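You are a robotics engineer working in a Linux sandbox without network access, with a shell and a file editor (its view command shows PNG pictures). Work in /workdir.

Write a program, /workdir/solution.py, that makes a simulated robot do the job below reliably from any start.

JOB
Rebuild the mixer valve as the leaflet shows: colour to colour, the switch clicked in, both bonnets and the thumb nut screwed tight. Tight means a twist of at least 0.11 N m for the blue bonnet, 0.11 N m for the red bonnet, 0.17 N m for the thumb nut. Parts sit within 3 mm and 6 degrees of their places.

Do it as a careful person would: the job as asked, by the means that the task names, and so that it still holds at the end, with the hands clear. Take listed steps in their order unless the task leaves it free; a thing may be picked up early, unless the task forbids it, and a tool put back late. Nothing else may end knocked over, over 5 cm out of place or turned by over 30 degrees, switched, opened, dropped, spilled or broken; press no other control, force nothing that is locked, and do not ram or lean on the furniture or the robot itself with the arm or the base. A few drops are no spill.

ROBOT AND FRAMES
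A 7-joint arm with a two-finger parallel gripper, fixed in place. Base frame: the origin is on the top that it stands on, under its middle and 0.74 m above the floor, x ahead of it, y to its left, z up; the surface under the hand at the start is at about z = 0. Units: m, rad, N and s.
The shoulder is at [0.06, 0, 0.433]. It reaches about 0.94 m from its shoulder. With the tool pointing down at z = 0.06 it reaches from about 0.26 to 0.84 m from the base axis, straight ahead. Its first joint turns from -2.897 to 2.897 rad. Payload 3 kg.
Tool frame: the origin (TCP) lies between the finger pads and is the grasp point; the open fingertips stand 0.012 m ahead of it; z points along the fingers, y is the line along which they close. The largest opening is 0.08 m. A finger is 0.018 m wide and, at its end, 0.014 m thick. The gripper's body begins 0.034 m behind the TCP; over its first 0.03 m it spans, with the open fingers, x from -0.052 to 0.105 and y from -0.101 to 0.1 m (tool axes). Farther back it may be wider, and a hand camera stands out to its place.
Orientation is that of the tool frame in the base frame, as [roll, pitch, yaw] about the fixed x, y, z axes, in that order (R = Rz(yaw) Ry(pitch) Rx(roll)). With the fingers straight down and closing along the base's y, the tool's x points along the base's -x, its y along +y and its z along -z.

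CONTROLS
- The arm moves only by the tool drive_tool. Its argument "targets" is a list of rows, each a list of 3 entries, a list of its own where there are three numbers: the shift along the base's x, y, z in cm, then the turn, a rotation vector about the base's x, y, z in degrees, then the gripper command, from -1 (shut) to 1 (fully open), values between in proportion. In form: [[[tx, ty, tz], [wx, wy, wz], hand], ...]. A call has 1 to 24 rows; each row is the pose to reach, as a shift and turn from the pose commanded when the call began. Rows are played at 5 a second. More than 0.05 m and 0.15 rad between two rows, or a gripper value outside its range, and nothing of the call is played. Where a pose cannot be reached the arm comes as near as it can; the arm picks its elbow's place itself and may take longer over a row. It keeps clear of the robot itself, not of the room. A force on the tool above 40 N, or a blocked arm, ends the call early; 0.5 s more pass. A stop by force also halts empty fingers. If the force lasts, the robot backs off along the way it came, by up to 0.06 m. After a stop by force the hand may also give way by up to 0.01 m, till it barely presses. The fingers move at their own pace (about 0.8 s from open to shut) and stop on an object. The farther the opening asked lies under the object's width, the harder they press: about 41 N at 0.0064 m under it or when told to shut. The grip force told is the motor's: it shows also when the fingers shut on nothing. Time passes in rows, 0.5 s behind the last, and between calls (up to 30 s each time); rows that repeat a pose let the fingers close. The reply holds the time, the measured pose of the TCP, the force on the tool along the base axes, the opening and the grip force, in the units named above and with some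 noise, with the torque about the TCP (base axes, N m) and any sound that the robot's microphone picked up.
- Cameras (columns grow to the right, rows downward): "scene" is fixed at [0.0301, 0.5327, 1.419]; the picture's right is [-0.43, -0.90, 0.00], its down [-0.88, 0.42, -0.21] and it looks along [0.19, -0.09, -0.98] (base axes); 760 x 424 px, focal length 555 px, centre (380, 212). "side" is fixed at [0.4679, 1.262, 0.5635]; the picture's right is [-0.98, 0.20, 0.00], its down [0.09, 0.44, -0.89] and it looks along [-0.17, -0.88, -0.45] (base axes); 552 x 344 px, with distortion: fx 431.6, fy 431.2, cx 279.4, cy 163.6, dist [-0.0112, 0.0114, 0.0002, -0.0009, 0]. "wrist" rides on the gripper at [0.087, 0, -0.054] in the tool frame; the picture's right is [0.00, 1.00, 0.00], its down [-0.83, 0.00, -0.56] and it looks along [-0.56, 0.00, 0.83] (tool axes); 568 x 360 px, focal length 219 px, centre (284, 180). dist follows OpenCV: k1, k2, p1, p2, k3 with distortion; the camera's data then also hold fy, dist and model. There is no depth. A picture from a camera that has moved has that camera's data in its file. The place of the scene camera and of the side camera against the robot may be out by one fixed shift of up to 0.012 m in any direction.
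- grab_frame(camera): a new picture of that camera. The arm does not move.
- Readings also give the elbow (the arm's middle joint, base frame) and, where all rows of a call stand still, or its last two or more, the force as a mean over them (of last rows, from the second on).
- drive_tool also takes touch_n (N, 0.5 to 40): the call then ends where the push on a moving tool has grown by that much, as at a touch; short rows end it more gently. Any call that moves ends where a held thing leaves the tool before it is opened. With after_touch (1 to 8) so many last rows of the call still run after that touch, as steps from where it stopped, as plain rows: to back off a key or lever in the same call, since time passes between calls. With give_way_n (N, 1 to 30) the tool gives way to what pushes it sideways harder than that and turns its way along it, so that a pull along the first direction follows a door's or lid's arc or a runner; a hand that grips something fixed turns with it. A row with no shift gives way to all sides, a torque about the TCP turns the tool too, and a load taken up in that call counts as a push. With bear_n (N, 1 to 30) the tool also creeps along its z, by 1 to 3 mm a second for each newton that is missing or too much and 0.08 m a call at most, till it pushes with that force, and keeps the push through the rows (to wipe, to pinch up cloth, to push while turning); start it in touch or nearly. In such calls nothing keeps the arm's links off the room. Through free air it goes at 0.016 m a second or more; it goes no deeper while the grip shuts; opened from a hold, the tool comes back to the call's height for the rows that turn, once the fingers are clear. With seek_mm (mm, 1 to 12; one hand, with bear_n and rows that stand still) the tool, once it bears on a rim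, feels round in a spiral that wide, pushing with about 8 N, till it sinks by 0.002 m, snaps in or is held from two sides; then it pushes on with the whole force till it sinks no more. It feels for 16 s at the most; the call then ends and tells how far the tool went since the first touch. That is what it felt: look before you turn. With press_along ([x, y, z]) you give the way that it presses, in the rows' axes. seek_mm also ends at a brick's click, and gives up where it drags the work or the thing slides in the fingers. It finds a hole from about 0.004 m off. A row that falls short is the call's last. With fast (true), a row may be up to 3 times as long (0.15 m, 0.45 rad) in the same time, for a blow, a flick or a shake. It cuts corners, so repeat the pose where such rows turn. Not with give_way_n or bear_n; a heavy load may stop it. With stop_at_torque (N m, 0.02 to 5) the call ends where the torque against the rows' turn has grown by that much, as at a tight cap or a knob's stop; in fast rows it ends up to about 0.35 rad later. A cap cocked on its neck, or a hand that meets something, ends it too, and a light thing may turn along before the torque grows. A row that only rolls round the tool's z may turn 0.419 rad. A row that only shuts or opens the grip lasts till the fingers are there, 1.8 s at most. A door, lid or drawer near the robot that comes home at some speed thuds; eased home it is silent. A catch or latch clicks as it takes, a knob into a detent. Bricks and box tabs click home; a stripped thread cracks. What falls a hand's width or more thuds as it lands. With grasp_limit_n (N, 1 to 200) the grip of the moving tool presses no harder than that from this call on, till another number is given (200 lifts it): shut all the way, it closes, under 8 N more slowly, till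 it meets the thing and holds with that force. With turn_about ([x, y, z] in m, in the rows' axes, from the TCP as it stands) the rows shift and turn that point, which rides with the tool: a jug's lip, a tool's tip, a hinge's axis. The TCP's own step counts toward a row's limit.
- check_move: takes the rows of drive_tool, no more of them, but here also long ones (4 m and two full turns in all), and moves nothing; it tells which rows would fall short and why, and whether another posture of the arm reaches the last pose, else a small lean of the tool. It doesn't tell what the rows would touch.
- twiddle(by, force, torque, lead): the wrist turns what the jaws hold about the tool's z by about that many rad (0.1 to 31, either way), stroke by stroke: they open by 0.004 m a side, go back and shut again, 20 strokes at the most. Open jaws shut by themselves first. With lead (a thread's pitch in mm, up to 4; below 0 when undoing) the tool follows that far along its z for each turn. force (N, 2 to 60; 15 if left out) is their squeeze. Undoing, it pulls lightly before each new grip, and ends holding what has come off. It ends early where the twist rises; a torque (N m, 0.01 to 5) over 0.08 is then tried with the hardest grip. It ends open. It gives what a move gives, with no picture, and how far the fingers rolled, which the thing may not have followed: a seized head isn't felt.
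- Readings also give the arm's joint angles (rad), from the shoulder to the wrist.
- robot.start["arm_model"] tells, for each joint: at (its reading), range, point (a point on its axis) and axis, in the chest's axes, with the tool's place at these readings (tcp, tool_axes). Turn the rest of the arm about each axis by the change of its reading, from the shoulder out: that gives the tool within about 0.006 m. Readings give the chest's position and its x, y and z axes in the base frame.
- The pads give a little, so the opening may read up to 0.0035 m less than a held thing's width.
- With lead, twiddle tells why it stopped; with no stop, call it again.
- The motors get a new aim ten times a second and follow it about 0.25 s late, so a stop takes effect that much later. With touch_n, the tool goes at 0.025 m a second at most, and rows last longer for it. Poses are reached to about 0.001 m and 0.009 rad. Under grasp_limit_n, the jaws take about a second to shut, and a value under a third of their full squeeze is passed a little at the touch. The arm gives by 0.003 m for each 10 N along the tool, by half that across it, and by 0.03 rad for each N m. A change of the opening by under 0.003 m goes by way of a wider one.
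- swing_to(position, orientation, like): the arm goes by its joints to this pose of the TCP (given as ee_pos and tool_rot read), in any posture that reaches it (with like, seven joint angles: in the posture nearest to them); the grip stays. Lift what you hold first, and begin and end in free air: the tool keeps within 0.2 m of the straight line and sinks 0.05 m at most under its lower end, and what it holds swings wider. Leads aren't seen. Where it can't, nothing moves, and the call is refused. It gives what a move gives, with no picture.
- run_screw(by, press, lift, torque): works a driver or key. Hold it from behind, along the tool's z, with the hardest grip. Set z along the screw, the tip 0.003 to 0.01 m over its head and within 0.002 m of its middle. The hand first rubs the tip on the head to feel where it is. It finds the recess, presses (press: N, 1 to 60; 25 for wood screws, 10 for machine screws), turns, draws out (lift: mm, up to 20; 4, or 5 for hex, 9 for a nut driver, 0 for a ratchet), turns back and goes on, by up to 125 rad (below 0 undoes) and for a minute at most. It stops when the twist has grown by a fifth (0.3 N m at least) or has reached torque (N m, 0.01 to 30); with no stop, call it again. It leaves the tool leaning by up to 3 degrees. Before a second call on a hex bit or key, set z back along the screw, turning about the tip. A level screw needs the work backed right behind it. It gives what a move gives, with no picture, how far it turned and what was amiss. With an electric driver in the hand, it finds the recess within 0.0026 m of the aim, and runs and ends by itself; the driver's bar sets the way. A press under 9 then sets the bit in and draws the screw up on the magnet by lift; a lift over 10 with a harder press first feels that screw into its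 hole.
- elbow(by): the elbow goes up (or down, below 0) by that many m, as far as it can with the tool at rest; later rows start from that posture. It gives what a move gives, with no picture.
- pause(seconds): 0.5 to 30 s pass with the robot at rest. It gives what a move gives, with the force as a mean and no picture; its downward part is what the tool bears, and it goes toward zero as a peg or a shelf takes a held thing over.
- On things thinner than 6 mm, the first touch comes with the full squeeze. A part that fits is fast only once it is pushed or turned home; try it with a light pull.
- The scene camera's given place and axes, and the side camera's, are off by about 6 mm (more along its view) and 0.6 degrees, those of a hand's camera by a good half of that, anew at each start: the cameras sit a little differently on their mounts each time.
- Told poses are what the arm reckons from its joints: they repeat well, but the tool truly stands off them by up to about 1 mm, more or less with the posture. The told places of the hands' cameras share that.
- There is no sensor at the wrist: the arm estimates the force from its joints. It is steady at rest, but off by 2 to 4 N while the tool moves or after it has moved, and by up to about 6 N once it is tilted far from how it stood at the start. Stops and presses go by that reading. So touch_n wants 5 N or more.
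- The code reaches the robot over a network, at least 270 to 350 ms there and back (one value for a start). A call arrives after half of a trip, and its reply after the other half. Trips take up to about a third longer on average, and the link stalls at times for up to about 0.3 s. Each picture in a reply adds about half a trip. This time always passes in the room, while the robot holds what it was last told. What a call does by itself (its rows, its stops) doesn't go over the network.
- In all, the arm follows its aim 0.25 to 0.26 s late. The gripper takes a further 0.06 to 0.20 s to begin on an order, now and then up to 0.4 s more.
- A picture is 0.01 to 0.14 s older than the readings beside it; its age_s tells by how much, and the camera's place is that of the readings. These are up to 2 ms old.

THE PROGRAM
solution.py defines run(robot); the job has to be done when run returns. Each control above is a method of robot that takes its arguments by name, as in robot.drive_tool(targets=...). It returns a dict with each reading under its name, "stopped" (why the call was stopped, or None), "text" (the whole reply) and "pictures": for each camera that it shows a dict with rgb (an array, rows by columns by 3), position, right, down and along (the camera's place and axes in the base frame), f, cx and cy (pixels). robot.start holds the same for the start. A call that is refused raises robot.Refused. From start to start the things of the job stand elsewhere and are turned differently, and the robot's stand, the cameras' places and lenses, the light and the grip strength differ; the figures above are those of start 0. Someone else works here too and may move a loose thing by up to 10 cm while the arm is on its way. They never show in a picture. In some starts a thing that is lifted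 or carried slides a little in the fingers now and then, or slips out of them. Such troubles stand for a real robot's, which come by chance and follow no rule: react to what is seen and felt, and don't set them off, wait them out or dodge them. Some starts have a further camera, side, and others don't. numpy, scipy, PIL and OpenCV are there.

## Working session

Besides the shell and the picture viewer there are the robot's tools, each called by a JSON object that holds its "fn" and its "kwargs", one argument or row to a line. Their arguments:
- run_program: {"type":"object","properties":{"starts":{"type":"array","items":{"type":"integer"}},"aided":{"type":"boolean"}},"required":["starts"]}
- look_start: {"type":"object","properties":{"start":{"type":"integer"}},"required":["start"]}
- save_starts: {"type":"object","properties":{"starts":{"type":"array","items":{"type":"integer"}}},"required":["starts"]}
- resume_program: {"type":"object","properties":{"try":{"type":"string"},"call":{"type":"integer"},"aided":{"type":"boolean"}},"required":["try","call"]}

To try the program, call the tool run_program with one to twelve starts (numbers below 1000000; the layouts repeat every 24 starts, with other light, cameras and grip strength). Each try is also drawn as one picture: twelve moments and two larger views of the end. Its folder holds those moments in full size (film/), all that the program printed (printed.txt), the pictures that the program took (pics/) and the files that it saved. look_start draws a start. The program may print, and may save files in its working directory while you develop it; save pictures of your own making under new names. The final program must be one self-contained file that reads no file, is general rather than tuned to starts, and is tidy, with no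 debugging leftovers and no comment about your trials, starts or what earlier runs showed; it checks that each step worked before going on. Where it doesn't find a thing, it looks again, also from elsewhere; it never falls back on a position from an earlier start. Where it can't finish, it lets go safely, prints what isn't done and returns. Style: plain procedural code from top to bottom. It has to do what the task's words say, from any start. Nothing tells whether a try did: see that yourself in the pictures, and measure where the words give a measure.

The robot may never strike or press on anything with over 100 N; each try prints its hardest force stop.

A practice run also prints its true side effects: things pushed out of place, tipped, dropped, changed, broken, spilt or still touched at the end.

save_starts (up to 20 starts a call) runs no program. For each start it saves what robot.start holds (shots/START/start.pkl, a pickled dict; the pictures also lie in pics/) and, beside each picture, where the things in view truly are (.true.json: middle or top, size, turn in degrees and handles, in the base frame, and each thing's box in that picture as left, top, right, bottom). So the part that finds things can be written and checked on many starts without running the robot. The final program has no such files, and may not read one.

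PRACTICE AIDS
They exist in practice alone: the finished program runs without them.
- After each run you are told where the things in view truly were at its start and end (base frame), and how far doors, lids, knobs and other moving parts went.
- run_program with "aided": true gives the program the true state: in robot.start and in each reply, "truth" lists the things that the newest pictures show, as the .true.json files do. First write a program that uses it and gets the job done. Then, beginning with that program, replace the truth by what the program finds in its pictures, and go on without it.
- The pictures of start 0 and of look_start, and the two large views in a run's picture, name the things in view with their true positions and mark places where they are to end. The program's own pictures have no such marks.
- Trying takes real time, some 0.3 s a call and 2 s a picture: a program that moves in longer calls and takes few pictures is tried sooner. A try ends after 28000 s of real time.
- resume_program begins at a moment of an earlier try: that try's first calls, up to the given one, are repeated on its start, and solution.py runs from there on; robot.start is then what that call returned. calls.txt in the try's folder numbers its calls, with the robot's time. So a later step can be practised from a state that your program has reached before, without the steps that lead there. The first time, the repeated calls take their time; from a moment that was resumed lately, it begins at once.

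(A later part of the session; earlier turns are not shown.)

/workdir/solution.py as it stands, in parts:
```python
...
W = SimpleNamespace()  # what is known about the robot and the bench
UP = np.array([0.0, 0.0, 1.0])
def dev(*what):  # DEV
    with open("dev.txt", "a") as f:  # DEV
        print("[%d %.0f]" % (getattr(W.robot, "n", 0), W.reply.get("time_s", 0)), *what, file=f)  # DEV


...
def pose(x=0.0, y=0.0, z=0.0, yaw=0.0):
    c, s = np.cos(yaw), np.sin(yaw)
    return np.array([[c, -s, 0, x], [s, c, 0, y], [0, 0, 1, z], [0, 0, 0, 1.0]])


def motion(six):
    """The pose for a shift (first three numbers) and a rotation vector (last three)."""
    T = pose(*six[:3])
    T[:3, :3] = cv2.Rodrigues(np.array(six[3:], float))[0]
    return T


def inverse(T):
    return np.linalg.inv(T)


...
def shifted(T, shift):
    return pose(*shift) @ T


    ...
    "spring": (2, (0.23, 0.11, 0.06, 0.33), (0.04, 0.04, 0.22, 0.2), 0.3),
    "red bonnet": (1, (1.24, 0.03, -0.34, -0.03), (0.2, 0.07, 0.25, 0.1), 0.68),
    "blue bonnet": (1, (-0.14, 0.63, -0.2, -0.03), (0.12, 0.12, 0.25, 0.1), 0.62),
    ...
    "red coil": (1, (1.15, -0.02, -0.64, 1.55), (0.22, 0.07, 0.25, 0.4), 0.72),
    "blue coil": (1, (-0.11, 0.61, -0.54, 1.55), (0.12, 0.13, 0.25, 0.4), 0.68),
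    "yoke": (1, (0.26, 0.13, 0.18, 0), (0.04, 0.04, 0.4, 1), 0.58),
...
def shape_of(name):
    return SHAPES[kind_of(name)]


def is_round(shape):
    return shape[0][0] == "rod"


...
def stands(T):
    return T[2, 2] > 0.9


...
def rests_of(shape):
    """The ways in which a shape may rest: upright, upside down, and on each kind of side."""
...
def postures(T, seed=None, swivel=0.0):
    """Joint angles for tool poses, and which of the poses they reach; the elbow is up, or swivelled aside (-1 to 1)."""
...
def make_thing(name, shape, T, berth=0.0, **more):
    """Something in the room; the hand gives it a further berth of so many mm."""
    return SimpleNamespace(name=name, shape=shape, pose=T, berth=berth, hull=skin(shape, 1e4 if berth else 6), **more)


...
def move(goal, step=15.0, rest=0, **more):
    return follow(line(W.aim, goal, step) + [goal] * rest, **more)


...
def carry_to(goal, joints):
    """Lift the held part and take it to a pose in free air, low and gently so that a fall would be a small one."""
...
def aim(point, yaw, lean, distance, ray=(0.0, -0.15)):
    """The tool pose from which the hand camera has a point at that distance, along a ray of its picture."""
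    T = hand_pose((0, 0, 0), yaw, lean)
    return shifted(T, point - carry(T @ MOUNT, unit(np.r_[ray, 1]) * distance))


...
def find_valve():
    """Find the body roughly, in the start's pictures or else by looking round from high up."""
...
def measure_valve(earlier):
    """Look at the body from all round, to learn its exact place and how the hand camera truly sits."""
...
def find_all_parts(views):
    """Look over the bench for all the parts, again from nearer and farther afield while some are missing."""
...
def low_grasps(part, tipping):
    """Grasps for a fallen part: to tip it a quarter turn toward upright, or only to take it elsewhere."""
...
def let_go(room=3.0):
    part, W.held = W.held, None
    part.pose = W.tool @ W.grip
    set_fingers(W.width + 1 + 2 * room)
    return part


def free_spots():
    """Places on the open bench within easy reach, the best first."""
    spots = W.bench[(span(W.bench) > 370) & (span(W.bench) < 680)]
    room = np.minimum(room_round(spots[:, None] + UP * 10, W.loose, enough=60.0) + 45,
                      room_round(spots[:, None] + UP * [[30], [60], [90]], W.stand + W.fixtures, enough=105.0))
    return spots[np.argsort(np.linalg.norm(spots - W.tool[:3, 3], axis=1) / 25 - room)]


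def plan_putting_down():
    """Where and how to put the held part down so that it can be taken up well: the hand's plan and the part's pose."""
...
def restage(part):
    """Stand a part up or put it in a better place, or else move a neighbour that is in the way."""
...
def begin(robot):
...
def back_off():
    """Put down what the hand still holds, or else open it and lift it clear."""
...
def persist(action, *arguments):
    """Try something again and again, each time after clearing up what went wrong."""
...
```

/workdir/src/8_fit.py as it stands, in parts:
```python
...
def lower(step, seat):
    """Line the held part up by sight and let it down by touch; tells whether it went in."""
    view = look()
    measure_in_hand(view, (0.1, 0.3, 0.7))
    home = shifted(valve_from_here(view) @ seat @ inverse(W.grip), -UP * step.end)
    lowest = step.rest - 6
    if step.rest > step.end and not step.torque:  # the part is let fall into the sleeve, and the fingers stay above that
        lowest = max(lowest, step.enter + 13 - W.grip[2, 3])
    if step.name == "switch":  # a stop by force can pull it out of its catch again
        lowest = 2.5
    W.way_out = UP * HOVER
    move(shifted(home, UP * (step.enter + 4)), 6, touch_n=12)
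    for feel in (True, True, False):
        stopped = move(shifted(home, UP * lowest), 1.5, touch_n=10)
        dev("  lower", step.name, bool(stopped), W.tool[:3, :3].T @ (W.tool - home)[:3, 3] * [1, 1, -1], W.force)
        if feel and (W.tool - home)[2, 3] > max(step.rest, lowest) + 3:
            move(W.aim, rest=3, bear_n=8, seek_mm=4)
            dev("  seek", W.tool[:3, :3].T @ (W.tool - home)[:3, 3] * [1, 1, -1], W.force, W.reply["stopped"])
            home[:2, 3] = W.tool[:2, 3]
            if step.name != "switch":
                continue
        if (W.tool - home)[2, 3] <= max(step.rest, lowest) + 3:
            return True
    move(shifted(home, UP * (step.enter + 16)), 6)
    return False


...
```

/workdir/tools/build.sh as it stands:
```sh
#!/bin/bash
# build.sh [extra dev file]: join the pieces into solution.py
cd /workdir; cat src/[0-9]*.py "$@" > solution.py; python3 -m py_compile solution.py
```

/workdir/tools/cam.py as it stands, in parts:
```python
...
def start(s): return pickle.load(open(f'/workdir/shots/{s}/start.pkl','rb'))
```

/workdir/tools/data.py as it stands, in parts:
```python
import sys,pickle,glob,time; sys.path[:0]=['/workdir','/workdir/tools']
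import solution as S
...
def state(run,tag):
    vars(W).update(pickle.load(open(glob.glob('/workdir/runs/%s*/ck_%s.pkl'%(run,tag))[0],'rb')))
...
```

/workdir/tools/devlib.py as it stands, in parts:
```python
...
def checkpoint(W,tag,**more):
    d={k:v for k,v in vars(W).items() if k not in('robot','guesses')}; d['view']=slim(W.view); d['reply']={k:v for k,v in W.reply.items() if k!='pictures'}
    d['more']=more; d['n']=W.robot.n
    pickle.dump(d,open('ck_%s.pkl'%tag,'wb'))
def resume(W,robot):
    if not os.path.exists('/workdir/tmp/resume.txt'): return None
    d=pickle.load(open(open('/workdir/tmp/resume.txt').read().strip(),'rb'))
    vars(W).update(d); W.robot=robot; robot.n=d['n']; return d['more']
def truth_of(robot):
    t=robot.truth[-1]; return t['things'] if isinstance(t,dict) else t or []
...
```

```bash
cd /workdir && python3 - <<'E'
s=open('src/8_fit.py').read()
s=s.replace('''            if step.name != "switch":
                continue
''','')
open('src/8_fit.py','w').write(s)
E
cat > dev/c1.py <<'E'
def run(robot):
    """drop test: topple parts on purpose, then stand them up"""
    import sys,traceback,os; sys.path.insert(0,'/workdir/tools')
    from devlib import Rec,checkpoint,resume,truth_of,show_truth
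    robot=Rec(robot); more=resume(W,robot)
    n=int(os.getcwd().split('start')[-1]) if 'start' in os.getcwd() else int(abs(robot.start['ee_pos'][0])*1e4)
    groups=[['switch','core','red bonnet','spring'],['tile','piston','tube','nut'],['yoke','sleeve','blue coil','switch']]
    try:
        if more is None:
            begin(robot); views=measure_valve(find_valve()); dev('missing',find_all_parts(views),n,os.getcwd()); checkpoint(W,'s',step=-1)
        rng=np.random.default_rng(n)
        for name in groups[n%3]:
            dev('== DROP',name)
            persist(fetch,name); part=W.held; plan,T=plan_putting_down()
            goal=shifted(plan.pose,UP*40); carry_to(goal,postures([goal],plan.joints)[0][0])
            move(W.aim@motion([0,0,0,0,0.8,0]) if is_round(part.shape) or rng.random()<0.3 else W.aim@motion([0,0,0,rng.choice([-0.6,0.6]),0.2,0]))
            part=let_go(12); W.lost.append(part); move(shifted(W.tool,UP*40)); checkpoint(W,'d'+name.replace(' ',''),step=-1)
            def stand():
                for _ in range(6):
                    fallen=[p for p in W.loose if not stands(p.pose)]
                    dev('  truth',[(t['name'],np.array(t['centre'])*1000,t['tilt']) for t in truth_of(W.robot) if name in t['name'] or t['tilt']>10])
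                    if not fallen: return
                    restage(fallen[0])
            try: persist(stand)
            except Trouble as t: dev('GAVE UP',t); W.lost=[]; W.loose=[p for p in W.loose if stands(p.pose)]; back_off()
        dev('END'); print('done')
    except Exception:
        dev(traceback.format_exc()); print(traceback.format_exc()[-300:]); checkpoint(W,'x',step=-2)
E
tools/build.sh dev/c1.py; cat > tmp/t21.py <<'E'
import sys; sys.path.insert(0,'/workdir/tools')
from data import *
import solution
state('021_start4','3'); W.held=None
solution.dev=lambda *a:None
for name in ['switch','core','red bonnet','spring','tile','piston','tube','nut','yoke','sleeve','blue coil']:
    shape=shape_of(name)
    for rest in rests_of(shape)[1:]:
        out=[]
        for yaw in np.arange(8)*np.pi/4:
            spot=free_spots()[0]
            p=make_thing(name,shape,pose(*spot[:2],0,yaw)@rest); t=time.time()
            g=low_grasps(p,True); h=low_grasps(p,False)
            out.append('%d/%d'%(len(g),len(h)))
            if g: best=g[0]; bp=p
        W.held=bp; W.grip=inverse(best.pose)@bp.pose; W.rest=best.rest; W.width=best.width; t=time.time()
        try: plan,T=plan_putting_down(); r='room %.1f/%.1f'%(best.room,plan.room)
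        except Trouble as e: r=str(e)
        W.held=None
        print(name,rest[:3,2].round(2),' '.join(out),'w %.0f'%best.width,best.rest[2,2].round(2),r,'%.1fs'%(time.time()-t))
E
python3 tmp/t21.py
```

```text
switch [ 0.  0. -1.] 2/17 2/18 2/17 3/18 2/17 2/18 2/17 3/18 w 12 0.0 room 8.3/4.0 0.3s
switch [ 0. -1.  0.] 0/17 1/18 1/17 1/18 1/17 0/18 0/17 0/18 w 28 1.0 room 6.0/4.0 0.1s
switch [1. 0. 0.] 1/17 1/19 1/17 0/19 0/17 0/19 0/17 2/19 w 12 1.0 room 10.8/4.0 0.1s
core [ 0.  0. -1.] 8/53 10/59 8/53 10/59 8/53 10/59 8/53 10/59 w 12 0.0 room 11.8/4.0 0.3s
core [1. 0. 0.] 1/17 1/18 1/17 0/18 0/17 0/18 0/17 1/18 w 12 1.0 room 6.0/4.0 0.1s
red bonnet [ 0.  0. -1.] 9/54 12/62 9/54 12/62 9/54 12/62 9/54 12/62 w 33 0.0 room 11.9/4.0 0.3s
red bonnet [ 1.    0.   -0.08] 1/17 1/20 1/17 0/20 0/17 0/20 0/17 2/20 w 33 1.0 room 12.0/4.0 0.1s
spring [ 0.  0. -1.] 6/52 9/55 6/52 9/55 6/52 9/55 6/52 9/55 w 12 0.0 room 6.0/4.0 0.3s
spring [1. 0. 0.] 1/17 1/18 1/17 0/18 0/17 0/18 0/17 1/18 w 12 1.0 room 6.0/4.0 0.1s
tile [ 0.  0. -1.] 2/17 2/19 2/17 3/19 2/17 2/19 2/17 3/19 w 10 0.0 room 10.8/4.0 0.3s
tile [ 0. -1.  0.] 0/17 1/18 1/17 1/18 1/17 0/18 0/17 0/18 w 44 1.0 room 6.0/4.0 0.1s
tile [1. 0. 0.] 1/18 1/20 1/18 1/20 0/18 0/20 0/18 2/20 w 10 1.0 room 12.0/4.0 0.1s
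piston [ 0.  0. -1.] 6/52 9/55 6/52 9/55 6/52 9/55 6/52 9/55 w 12 0.0 room 6.0/4.0 0.3s
piston [1. 0. 0.] 1/17 1/18 1/17 0/18 0/17 0/18 0/17 1/18 w 12 1.0 room 6.0/4.0 0.2s
tube [ 0.  0. -1.] 10/54 12/62 10/54 12/62 10/54 12/62 10/54 11/62 w 16 0.0 room 11.2/4.0 0.3s
tube [1. 0. 0.] 1/17 1/17 1/17 0/18 0/17 0/18 0/17 1/17 w 16 1.0 room 6.0/4.0 0.2s
nut [ 0.  0. -1.] 7/53 9/55 7/52 9/55 7/52 9/55 7/53 9/55 w 25 0.0 room 6.0/4.0 0.3s
nut [1. 0. 0.] 1/17 1/18 1/17 0/17 0/17 0/17 0/17 1/18 w 25 1.0 room 9.2/4.0 0.2s
yoke [ 0.  0. -1.] 1/9 1/9 1/8 1/9 1/9 1/9 1/8 1/9 w 26 0.0 room 6.0/4.0 0.4s
yoke [ 0. -1.  0.] 1/9 1/9 1/8 2/9 1/9 1/9 1/8 2/9 w 17 0.0 room 9.8/4.0 0.2s
yoke [1. 0. 0.] 2/6 1/8 1/5 2/8 1/6 0/8 0/5 2/8 w 26 1.0 room 12.0/4.0 0.1s
sleeve [ 0.  0. -1.] 9/54 11/59 9/53 11/59 9/53 11/59 9/54 11/59 w 19 0.0 room 11.8/4.0 0.3s
sleeve [1. 0. 0.] 1/17 1/18 1/17 0/18 0/17 0/18 0/17 1/18 w 19 1.0 room 6.2/4.0 0.2s
blue coil [ 0.  0. -1.] 8/54 11/61 8/53 11/61 8/53 11/61 8/54 11/61 w 30 0.0 room 11.9/4.0 0.4s
blue coil [1. 0. 0.] 1/17 1/19 1/17 0/19 0/17 0/19 0/17 2/19 w 30 1.0 room 11.7/4.0 0.2s
```

{"fn": "run_program", "kwargs": {
  "starts": [7,8,9,10,11,12],
  "aided": true
}}

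```text
start 7: the program ran to its end; ended at 435 s after 221 calls; force stops 0; side effects: none; picture: runs/023_start7/film.png
truly, at the start (base frame, m): ceramic sleeve middle [0.644, 0.248, 0.015], turned 176.0 degrees; white piston middle [0.701, 0.252, 0.009], turned 145.0 degrees; flow spring middle [0.78, 0.2, 0.009], turned 180.0 degrees; steel core middle [0.649, 0.155, 0.015], turned 158.0 degrees; brass tube middle [0.795, 0.095, 0.019], turned 178.0 degrees; blue coil middle [0.719, 0.012, 0.016], turned -173.0 degrees; ceramic sleeve middle [0.479, 0.12, 0.015], turned 145.0 degrees; white piston middle [0.425, 0.283, 0.009], turned 153.0 degrees; flow spring middle [0.263, 0.226, 0.009], turned -174.0 degrees; steel core middle [0.45, 0.232, 0.015], turned -157.0 degrees; brass tube middle [0.338, 0.209, 0.019], turned 171.0 degrees; red coil middle [0.389, 0.04, 0.016], turned 162.0 degrees; steel yoke middle [0.77, -0.052, 0.009], turned 175.0 degrees; cola tile middle [0.362, 0.126, 0.014], turned -178.0 degrees; blue bonnet middle [0.735, 0.19, 0.02], turned 151.0 degrees; red bonnet middle [0.525, 0.276, 0.02], turned -171.0 degrees
truly, at the end (base frame, m): ceramic sleeve middle [0.644, 0.248, 0.015], turned 176.0 degrees; white piston middle [0.701, 0.252, 0.009], turned 145.0 degrees; flow spring middle [0.78, 0.2, 0.009], turned 180.0 degrees; steel core middle [0.649, 0.155, 0.015], turned 158.0 degrees; brass tube middle [0.807, 0.099, 0.019], turned -154.0 degrees; blue coil middle [0.719, 0.012, 0.016], turned -173.0 degrees; ceramic sleeve middle [0.479, 0.12, 0.015], turned 145.0 degrees; white piston middle [0.417, 0.327, 0.009], turned -175.0 degrees; flow spring middle [0.263, 0.226, 0.009], turned -174.0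 degrees; steel core middle [0.45, 0.232, 0.015], turned -157.0 degrees; brass tube middle [0.28, 0.296, 0.019], turned 42.0 degrees; red coil middle [0.389, 0.04, 0.016], turned 162.0 degrees; steel yoke middle [0.77, -0.052, 0.009], turned 175.0 degrees; cola tile middle [0.391, 0.167, 0.014], turned 177.0 degrees; blue bonnet middle [0.735, 0.19, 0.02], turned 151.0 degrees; red bonnet middle [0.525, 0.276, 0.02], turned -171.0 degrees
done

start 8: the program ran to its end; ended at 1697 s after 733 calls; force stops 0; side effects: none; picture: runs/023_start8/film.png
truly, at the start (base frame, m): ceramic sleeve middle [0.514, 0.206, 0.015], turned 169.0 degrees; white piston middle [0.747, 0.102, 0.009], turned -168.0 degrees; flow spring middle [0.699, 0.098, 0.009], turned -153.0 degrees; steel core middle [0.6, 0.05, 0.015], turned 164.0 degrees; brass tube middle [0.772, 0.062, 0.019], turned -164.0 degrees; blue coil middle [0.612, -0.034, 0.016], turned -171.0 degrees; ceramic sleeve middle [0.355, 0.151, 0.015], turned 157.0 degrees; white piston middle [0.357, 0.031, 0.009], turned 145.0 degrees; flow spring middle [0.27, 0.128, 0.009], turned -172.0 degrees; steel core middle [0.404, 0.139, 0.015], turned -175.0 degrees; brass tube middle [0.284, 0.175, 0.019], turned 168.0 degrees; red coil middle [0.43, 0.036, 0.016], turned 177.0 degrees; steel yoke middle [0.755, -0.002, 0.009], turned 159.0 degrees; cola tile middle [0.209, -0.062, 0.014], turned 153.0 degrees; blue bonnet middle [0.564, 0.105, 0.02], turned 160.0 degrees; red bonnet middle [0.462, 0.152, 0.02], turned 163.0 degrees
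truly, at the end (base frame, m): ceramic sleeve middle [0.561, 0.227, 0.015], turned -59.0 degrees; white piston middle [0.747, 0.102, 0.009], turned -168.0 degrees; flow spring middle [0.698, 0.107, 0.009], turned -154.0 degrees; steel core middle [0.6, 0.05, 0.015], turned 164.0 degrees; brass tube middle [0.772, 0.062, 0.019], turned -164.0 degrees; blue coil middle [0.653, 0.182, 0.016], turned -156.0 degrees; ceramic sleeve middle [0.355, 0.151, 0.015], turned 157.0 degrees; white piston middle [0.357, 0.031, 0.009], turned 145.0 degrees; flow spring middle [0.27, 0.128, 0.009], turned -172.0 degrees; steel core middle [0.404, 0.139, 0.015], turned -175.0 degrees; brass tube middle [0.284, 0.175, 0.019], turned 168.0 degrees; steel yoke middle [0.721, 0.082, 0.013], turned -95.0 degrees; cola tile middle [0.209, -0.062, 0.014], turned 153.0 degrees; blue bonnet middle [0.564, 0.105, 0.02], turned 160.0 degrees; red bonnet middle [0.462, 0.152, 0.02], turned 163.0 degrees; thumb nut middle [0.848, -0.006, 0.007], turned 167.0 degrees
done

start 9: the program ran to its end; ended at 1115 s after 552 calls; force stops 0; side effects: valve bonnet red on the floor; valve core red on the floor; picture: runs/023_start9/film.png
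truly, at the start (base frame, m): ceramic sleeve middle [0.572, 0.237, 0.015], turned -163.0 degrees; white piston middle [0.735, 0.111, 0.009], turned -155.0 degrees; steel core middle [0.719, 0.226, 0.015], turned -174.0 degrees; brass tube middle [0.757, 0.243, 0.019], turned -174.0 degrees; blue coil middle [0.524, -0.036, 0.016], turned 177.0 degrees; ceramic sleeve middle [0.315, 0.154, 0.015], turned -148.0 degrees; white piston middle [0.301, 0.205, 0.009], turned 180.0 degrees; flow spring middle [0.225, 0.228, 0.009], turned -177.0 degrees; steel core middle [0.397, 0.073, 0.015], turned -148.0 degrees; brass tube middle [0.198, 0.076, 0.019], turned 175.0 degrees; red coil middle [0.367, -0.039, 0.016], turned -145.0 degrees; steel yoke middle [0.669, -0.044, 0.009], turned 177.0 degrees; cola tile middle [0.193, 0.029, 0.014], turned 171.0 degrees; blue bonnet middle [0.665, 0.125, 0.02], turned 142.0 degrees; red bonnet middle [0.371, 0.121, 0.02], turned 171.0 degrees; thumb nut middle [0.717, 0.061, 0.007], turned 170.0 degrees
truly, at the end (base frame, m): ceramic sleeve middle [0.572, 0.237, 0.015], turned -163.0 degrees; white piston middle [0.735, 0.111, 0.009], turned -155.0 degrees; steel core middle [0.719, 0.226, 0.015], turned -174.0 degrees; brass tube middle [0.757, 0.243, 0.019], turned -174.0 degrees; blue coil middle [0.726, -0.084, 0.016], turned 135.0 degrees; ceramic sleeve middle [0.315, 0.154, 0.015], turned -148.0 degrees; white piston middle [0.301, 0.205, 0.009], turned 180.0 degrees; flow spring middle [0.468, 0.278, 0.009], turned -20.0 degrees; steel core middle [0.526, 0.787, -0.734], turned 159.0 degrees; brass tube middle [0.198, 0.076, 0.019], turned 175.0 degrees; red coil middle [0.367, -0.039, 0.016], turned -145.0 degrees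; steel yoke middle [0.665, -0.008, 0.009], turned -180.0 degrees; cola tile middle [0.193, 0.029, 0.014], turned 171.0 degrees; blue bonnet middle [0.665, 0.125, 0.02], turned 142.0 degrees; red bonnet middle [0.612, 0.799, -0.725], turned -28.0 degrees; thumb nut middle [0.717, 0.061, 0.007], turned 170.0 degrees
the core is no longer where it was
the red bonnet is not to be found
the spring was not between the fingers
done

start 10: the program ran to its end; ended at 703 s after 347 calls; force stops 0; side effects: none; picture: runs/023_start10/film.png
truly, at the start (base frame, m): ceramic sleeve middle [0.663, 0.125, 0.015], turned 151.0 degrees; white piston middle [0.671, 0.202, 0.009], turned 153.0 degrees; flow spring middle [0.709, 0.225, 0.009], turned 168.0 degrees; steel core middle [0.73, 0.06, 0.015], turned 154.0 degrees; brass tube middle [0.715, 0.183, 0.019], turned 180.0 degrees; blue coil middle [0.59, -0.015, 0.016], turned -150.0 degrees; ceramic sleeve middle [0.448, 0.212, 0.015], turned 161.0 degrees; white piston middle [0.203, 0.011, 0.009], turned 165.0 degrees; flow spring middle [0.211, 0.139, 0.009], turned -151.0 degrees; steel core middle [0.403, 0.038, 0.015], turned -147.0 degrees; brass tube middle [0.308, 0.053, 0.019], turned 170.0 degrees; red coil middle [0.316, -0.003, 0.016], turned -156.0 degrees; steel yoke middle [0.741, -0.046, 0.009], turned 179.0 degrees; cola tile middle [0.186, 0.078, 0.014], turned -141.0 degrees; blue bonnet middle [0.595, 0.103, 0.02], turned 158.0 degrees; red bonnet middle [0.409, -0.04, 0.02], turned 147.0 degrees
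truly, at the end (base frame, m): ceramic sleeve middle [0.663, 0.125, 0.015], turned 151.0 degrees; white piston middle [0.635, 0.198, 0.009], turned 23.0 degrees; flow spring middle [0.709, 0.225, 0.009], turned 168.0 degrees; steel core middle [0.73, 0.06, 0.015], turned 154.0 degrees; brass tube middle [0.532, 0.046, 0.009], turned 90.0 degrees; blue coil middle [0.666, 0.017, 0.016], turned -128.0 degrees; ceramic sleeve middle [0.448, 0.212, 0.015], turned 161.0 degrees; white piston middle [0.203, 0.011, 0.009], turned 165.0 degrees; flow spring middle [0.211, 0.139, 0.009], turned -151.0 degrees; steel core middle [0.403, 0.038, 0.015], turned -147.0 degrees; brass tube middle [0.308, 0.053, 0.019], turned 170.0 degrees; red coil middle [0.316, -0.003, 0.016], turned -156.0 degrees; steel yoke middle [0.741, -0.046, 0.009], turned 179.0 degrees; cola tile middle [0.349, 0.217, 0.014], turned -76.0 degrees; blue bonnet middle [0.575, 0.227, 0.02], turned -179.0 degrees; red bonnet middle [0.409, -0.04, 0.02], turned 147.0 degrees
done

start 11: the program ran to its end; ended at 523 s after 241 calls; force stops 0; side effects: none; picture: runs/023_start11/film.png
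truly, at the start (base frame, m): ceramic sleeve middle [0.552, -0.138, 0.015], turned 97.0 degrees; white piston middle [0.615, -0.136, 0.009], turned 130.0 degrees; flow spring middle [0.608, -0.241, 0.009], turned 169.0 degrees; steel core middle [0.417, -0.29, 0.015], turned 144.0 degrees; brass tube middle [0.641, -0.318, 0.019], turned 157.0 degrees; blue coil middle [0.458, -0.18, 0.016], turned 133.0 degrees; ceramic sleeve middle [0.45, -0.048, 0.015], turned 131.0 degrees; white piston middle [0.394, 0.076, 0.009], turned 130.0 degrees; flow spring middle [0.236, 0.111, 0.009], turned 110.0 degrees; steel core middle [0.296, -0.074, 0.015], turned 128.0 degrees; brass tube middle [0.325, 0.158, 0.019], turned 140.0 degrees; red coil middle [0.253, -0.106, 0.016], turned 160.0 degrees; steel yoke middle [0.551, -0.391, 0.009], turned 111.0 degrees; cola tile middle [0.232, 0.058, 0.014], turned 112.0 degrees; blue bonnet middle [0.539, -0.254, 0.02], turned 124.0 degrees; red bonnet middle [0.347, -0.016, 0.02], turned 107.0 degrees
truly, at the end (base frame, m): ceramic sleeve middle [0.603, -0.068, 0.015], turned -93.0 degrees; white piston middle [0.615, -0.136, 0.009], turned 130.0 degrees; flow spring middle [0.608, -0.241, 0.009], turned 169.0 degrees; steel core middle [0.417, -0.29, 0.015], turned 144.0 degrees; brass tube middle [0.641, -0.318, 0.019], turned 157.0 degrees; blue coil middle [0.547, -0.02, 0.016], turned 41.0 degrees; ceramic sleeve middle [0.45, -0.048, 0.015], turned 131.0 degrees; white piston middle [0.394, 0.076, 0.009], turned 130.0 degrees; flow spring middle [0.236, 0.111, 0.009], turned 110.0 degrees; steel core middle [0.296, -0.074, 0.015], turned 128.0 degrees; brass tube middle [0.325, 0.158, 0.019], turned 140.0 degrees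; red coil middle [0.253, -0.106, 0.016], turned 160.0 degrees; steel yoke middle [0.564, -0.309, 0.009], turned 110.0 degrees; cola tile middle [0.232, 0.058, 0.014], turned 112.0 degrees; blue bonnet middle [0.534, -0.244, 0.02], turned 135.0 degrees; red bonnet middle [0.347, -0.016, 0.02], turned 107.0 degrees
the yoke slipped out of the fingers
done

start 12: the program ran to its end; ended at 636 s after 322 calls; force stops 0; side effects: valve spring red on the floor; picture: runs/023_start12/film.png
truly, at the start (base frame, m): ceramic sleeve middle [0.547, 0.196, 0.015], turned 151.0 degrees; white piston middle [0.589, 0.177, 0.009], turned 148.0 degrees; flow spring middle [0.787, 0.197, 0.009], turned 143.0 degrees; steel core middle [0.612, -0.042, 0.015], turned -160.0 degrees; brass tube middle [0.832, 0.088, 0.019], turned 173.0 degrees; blue coil middle [0.658, 0.0, 0.016], turned -179.0 degrees; ceramic sleeve middle [0.436, 0.17, 0.015], turned 163.0 degrees; white piston middle [0.319, 0.231, 0.009], turned 151.0 degrees; flow spring middle [0.313, 0.132, 0.009], turned -178.0 degrees; steel core middle [0.267, 0.014, 0.015], turned -156.0 degrees; brass tube middle [0.193, 0.107, 0.019], turned 162.0 degrees; red coil middle [0.387, -0.068, 0.016], turned -141.0 degrees; steel yoke middle [0.74, -0.003, 0.009], turned 150.0 degrees; cola tile middle [0.261, -0.166, 0.014], turned 162.0 degrees; blue bonnet middle [0.601, 0.028, 0.02], turned -176.0 degrees; red bonnet middle [0.415, 0.05, 0.02], turned -160.0 degrees
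truly, at the end (base frame, m): ceramic sleeve middle [0.484, 0.124, 0.015], turned 132.0 degrees; white piston middle [0.589, 0.177, 0.009], turned 148.0 degrees; flow spring middle [0.787, 0.197, 0.009], turned 143.0 degrees; steel core middle [0.65, 0.092, 0.015], turned 138.0 degrees; brass tube middle [0.832, 0.088, 0.019], turned 173.0 degrees; blue coil middle [0.658, 0.0, 0.016], turned -179.0 degrees; ceramic sleeve middle [0.436, 0.17, 0.015], turned 163.0 degrees; white piston middle [0.319, 0.231, 0.009], turned 151.0 degrees; flow spring middle [1.125, 1.163, -0.731], turned 161.0 degrees; steel core middle [0.267, 0.014, 0.015], turned -156.0 degrees; brass tube middle [0.193, 0.107, 0.019], turned 162.0 degrees; red coil middle [0.387, -0.068, 0.016], turned -141.0 degrees; steel yoke middle [0.74, -0.003, 0.009], turned 150.0 degrees; cola tile middle [0.261, -0.166, 0.014], turned 162.0 degrees; blue bonnet middle [0.601, 0.028, 0.02], turned -176.0 degrees; red bonnet middle [0.665, 0.172, 0.02], turned 100.0 degrees
the spring was not between the fingers
the spring is no longer where it was
the spring was not between the fingers
the spring was not between the fingers
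the spring was not between the fingers
the spring was not between the fingers
done
```

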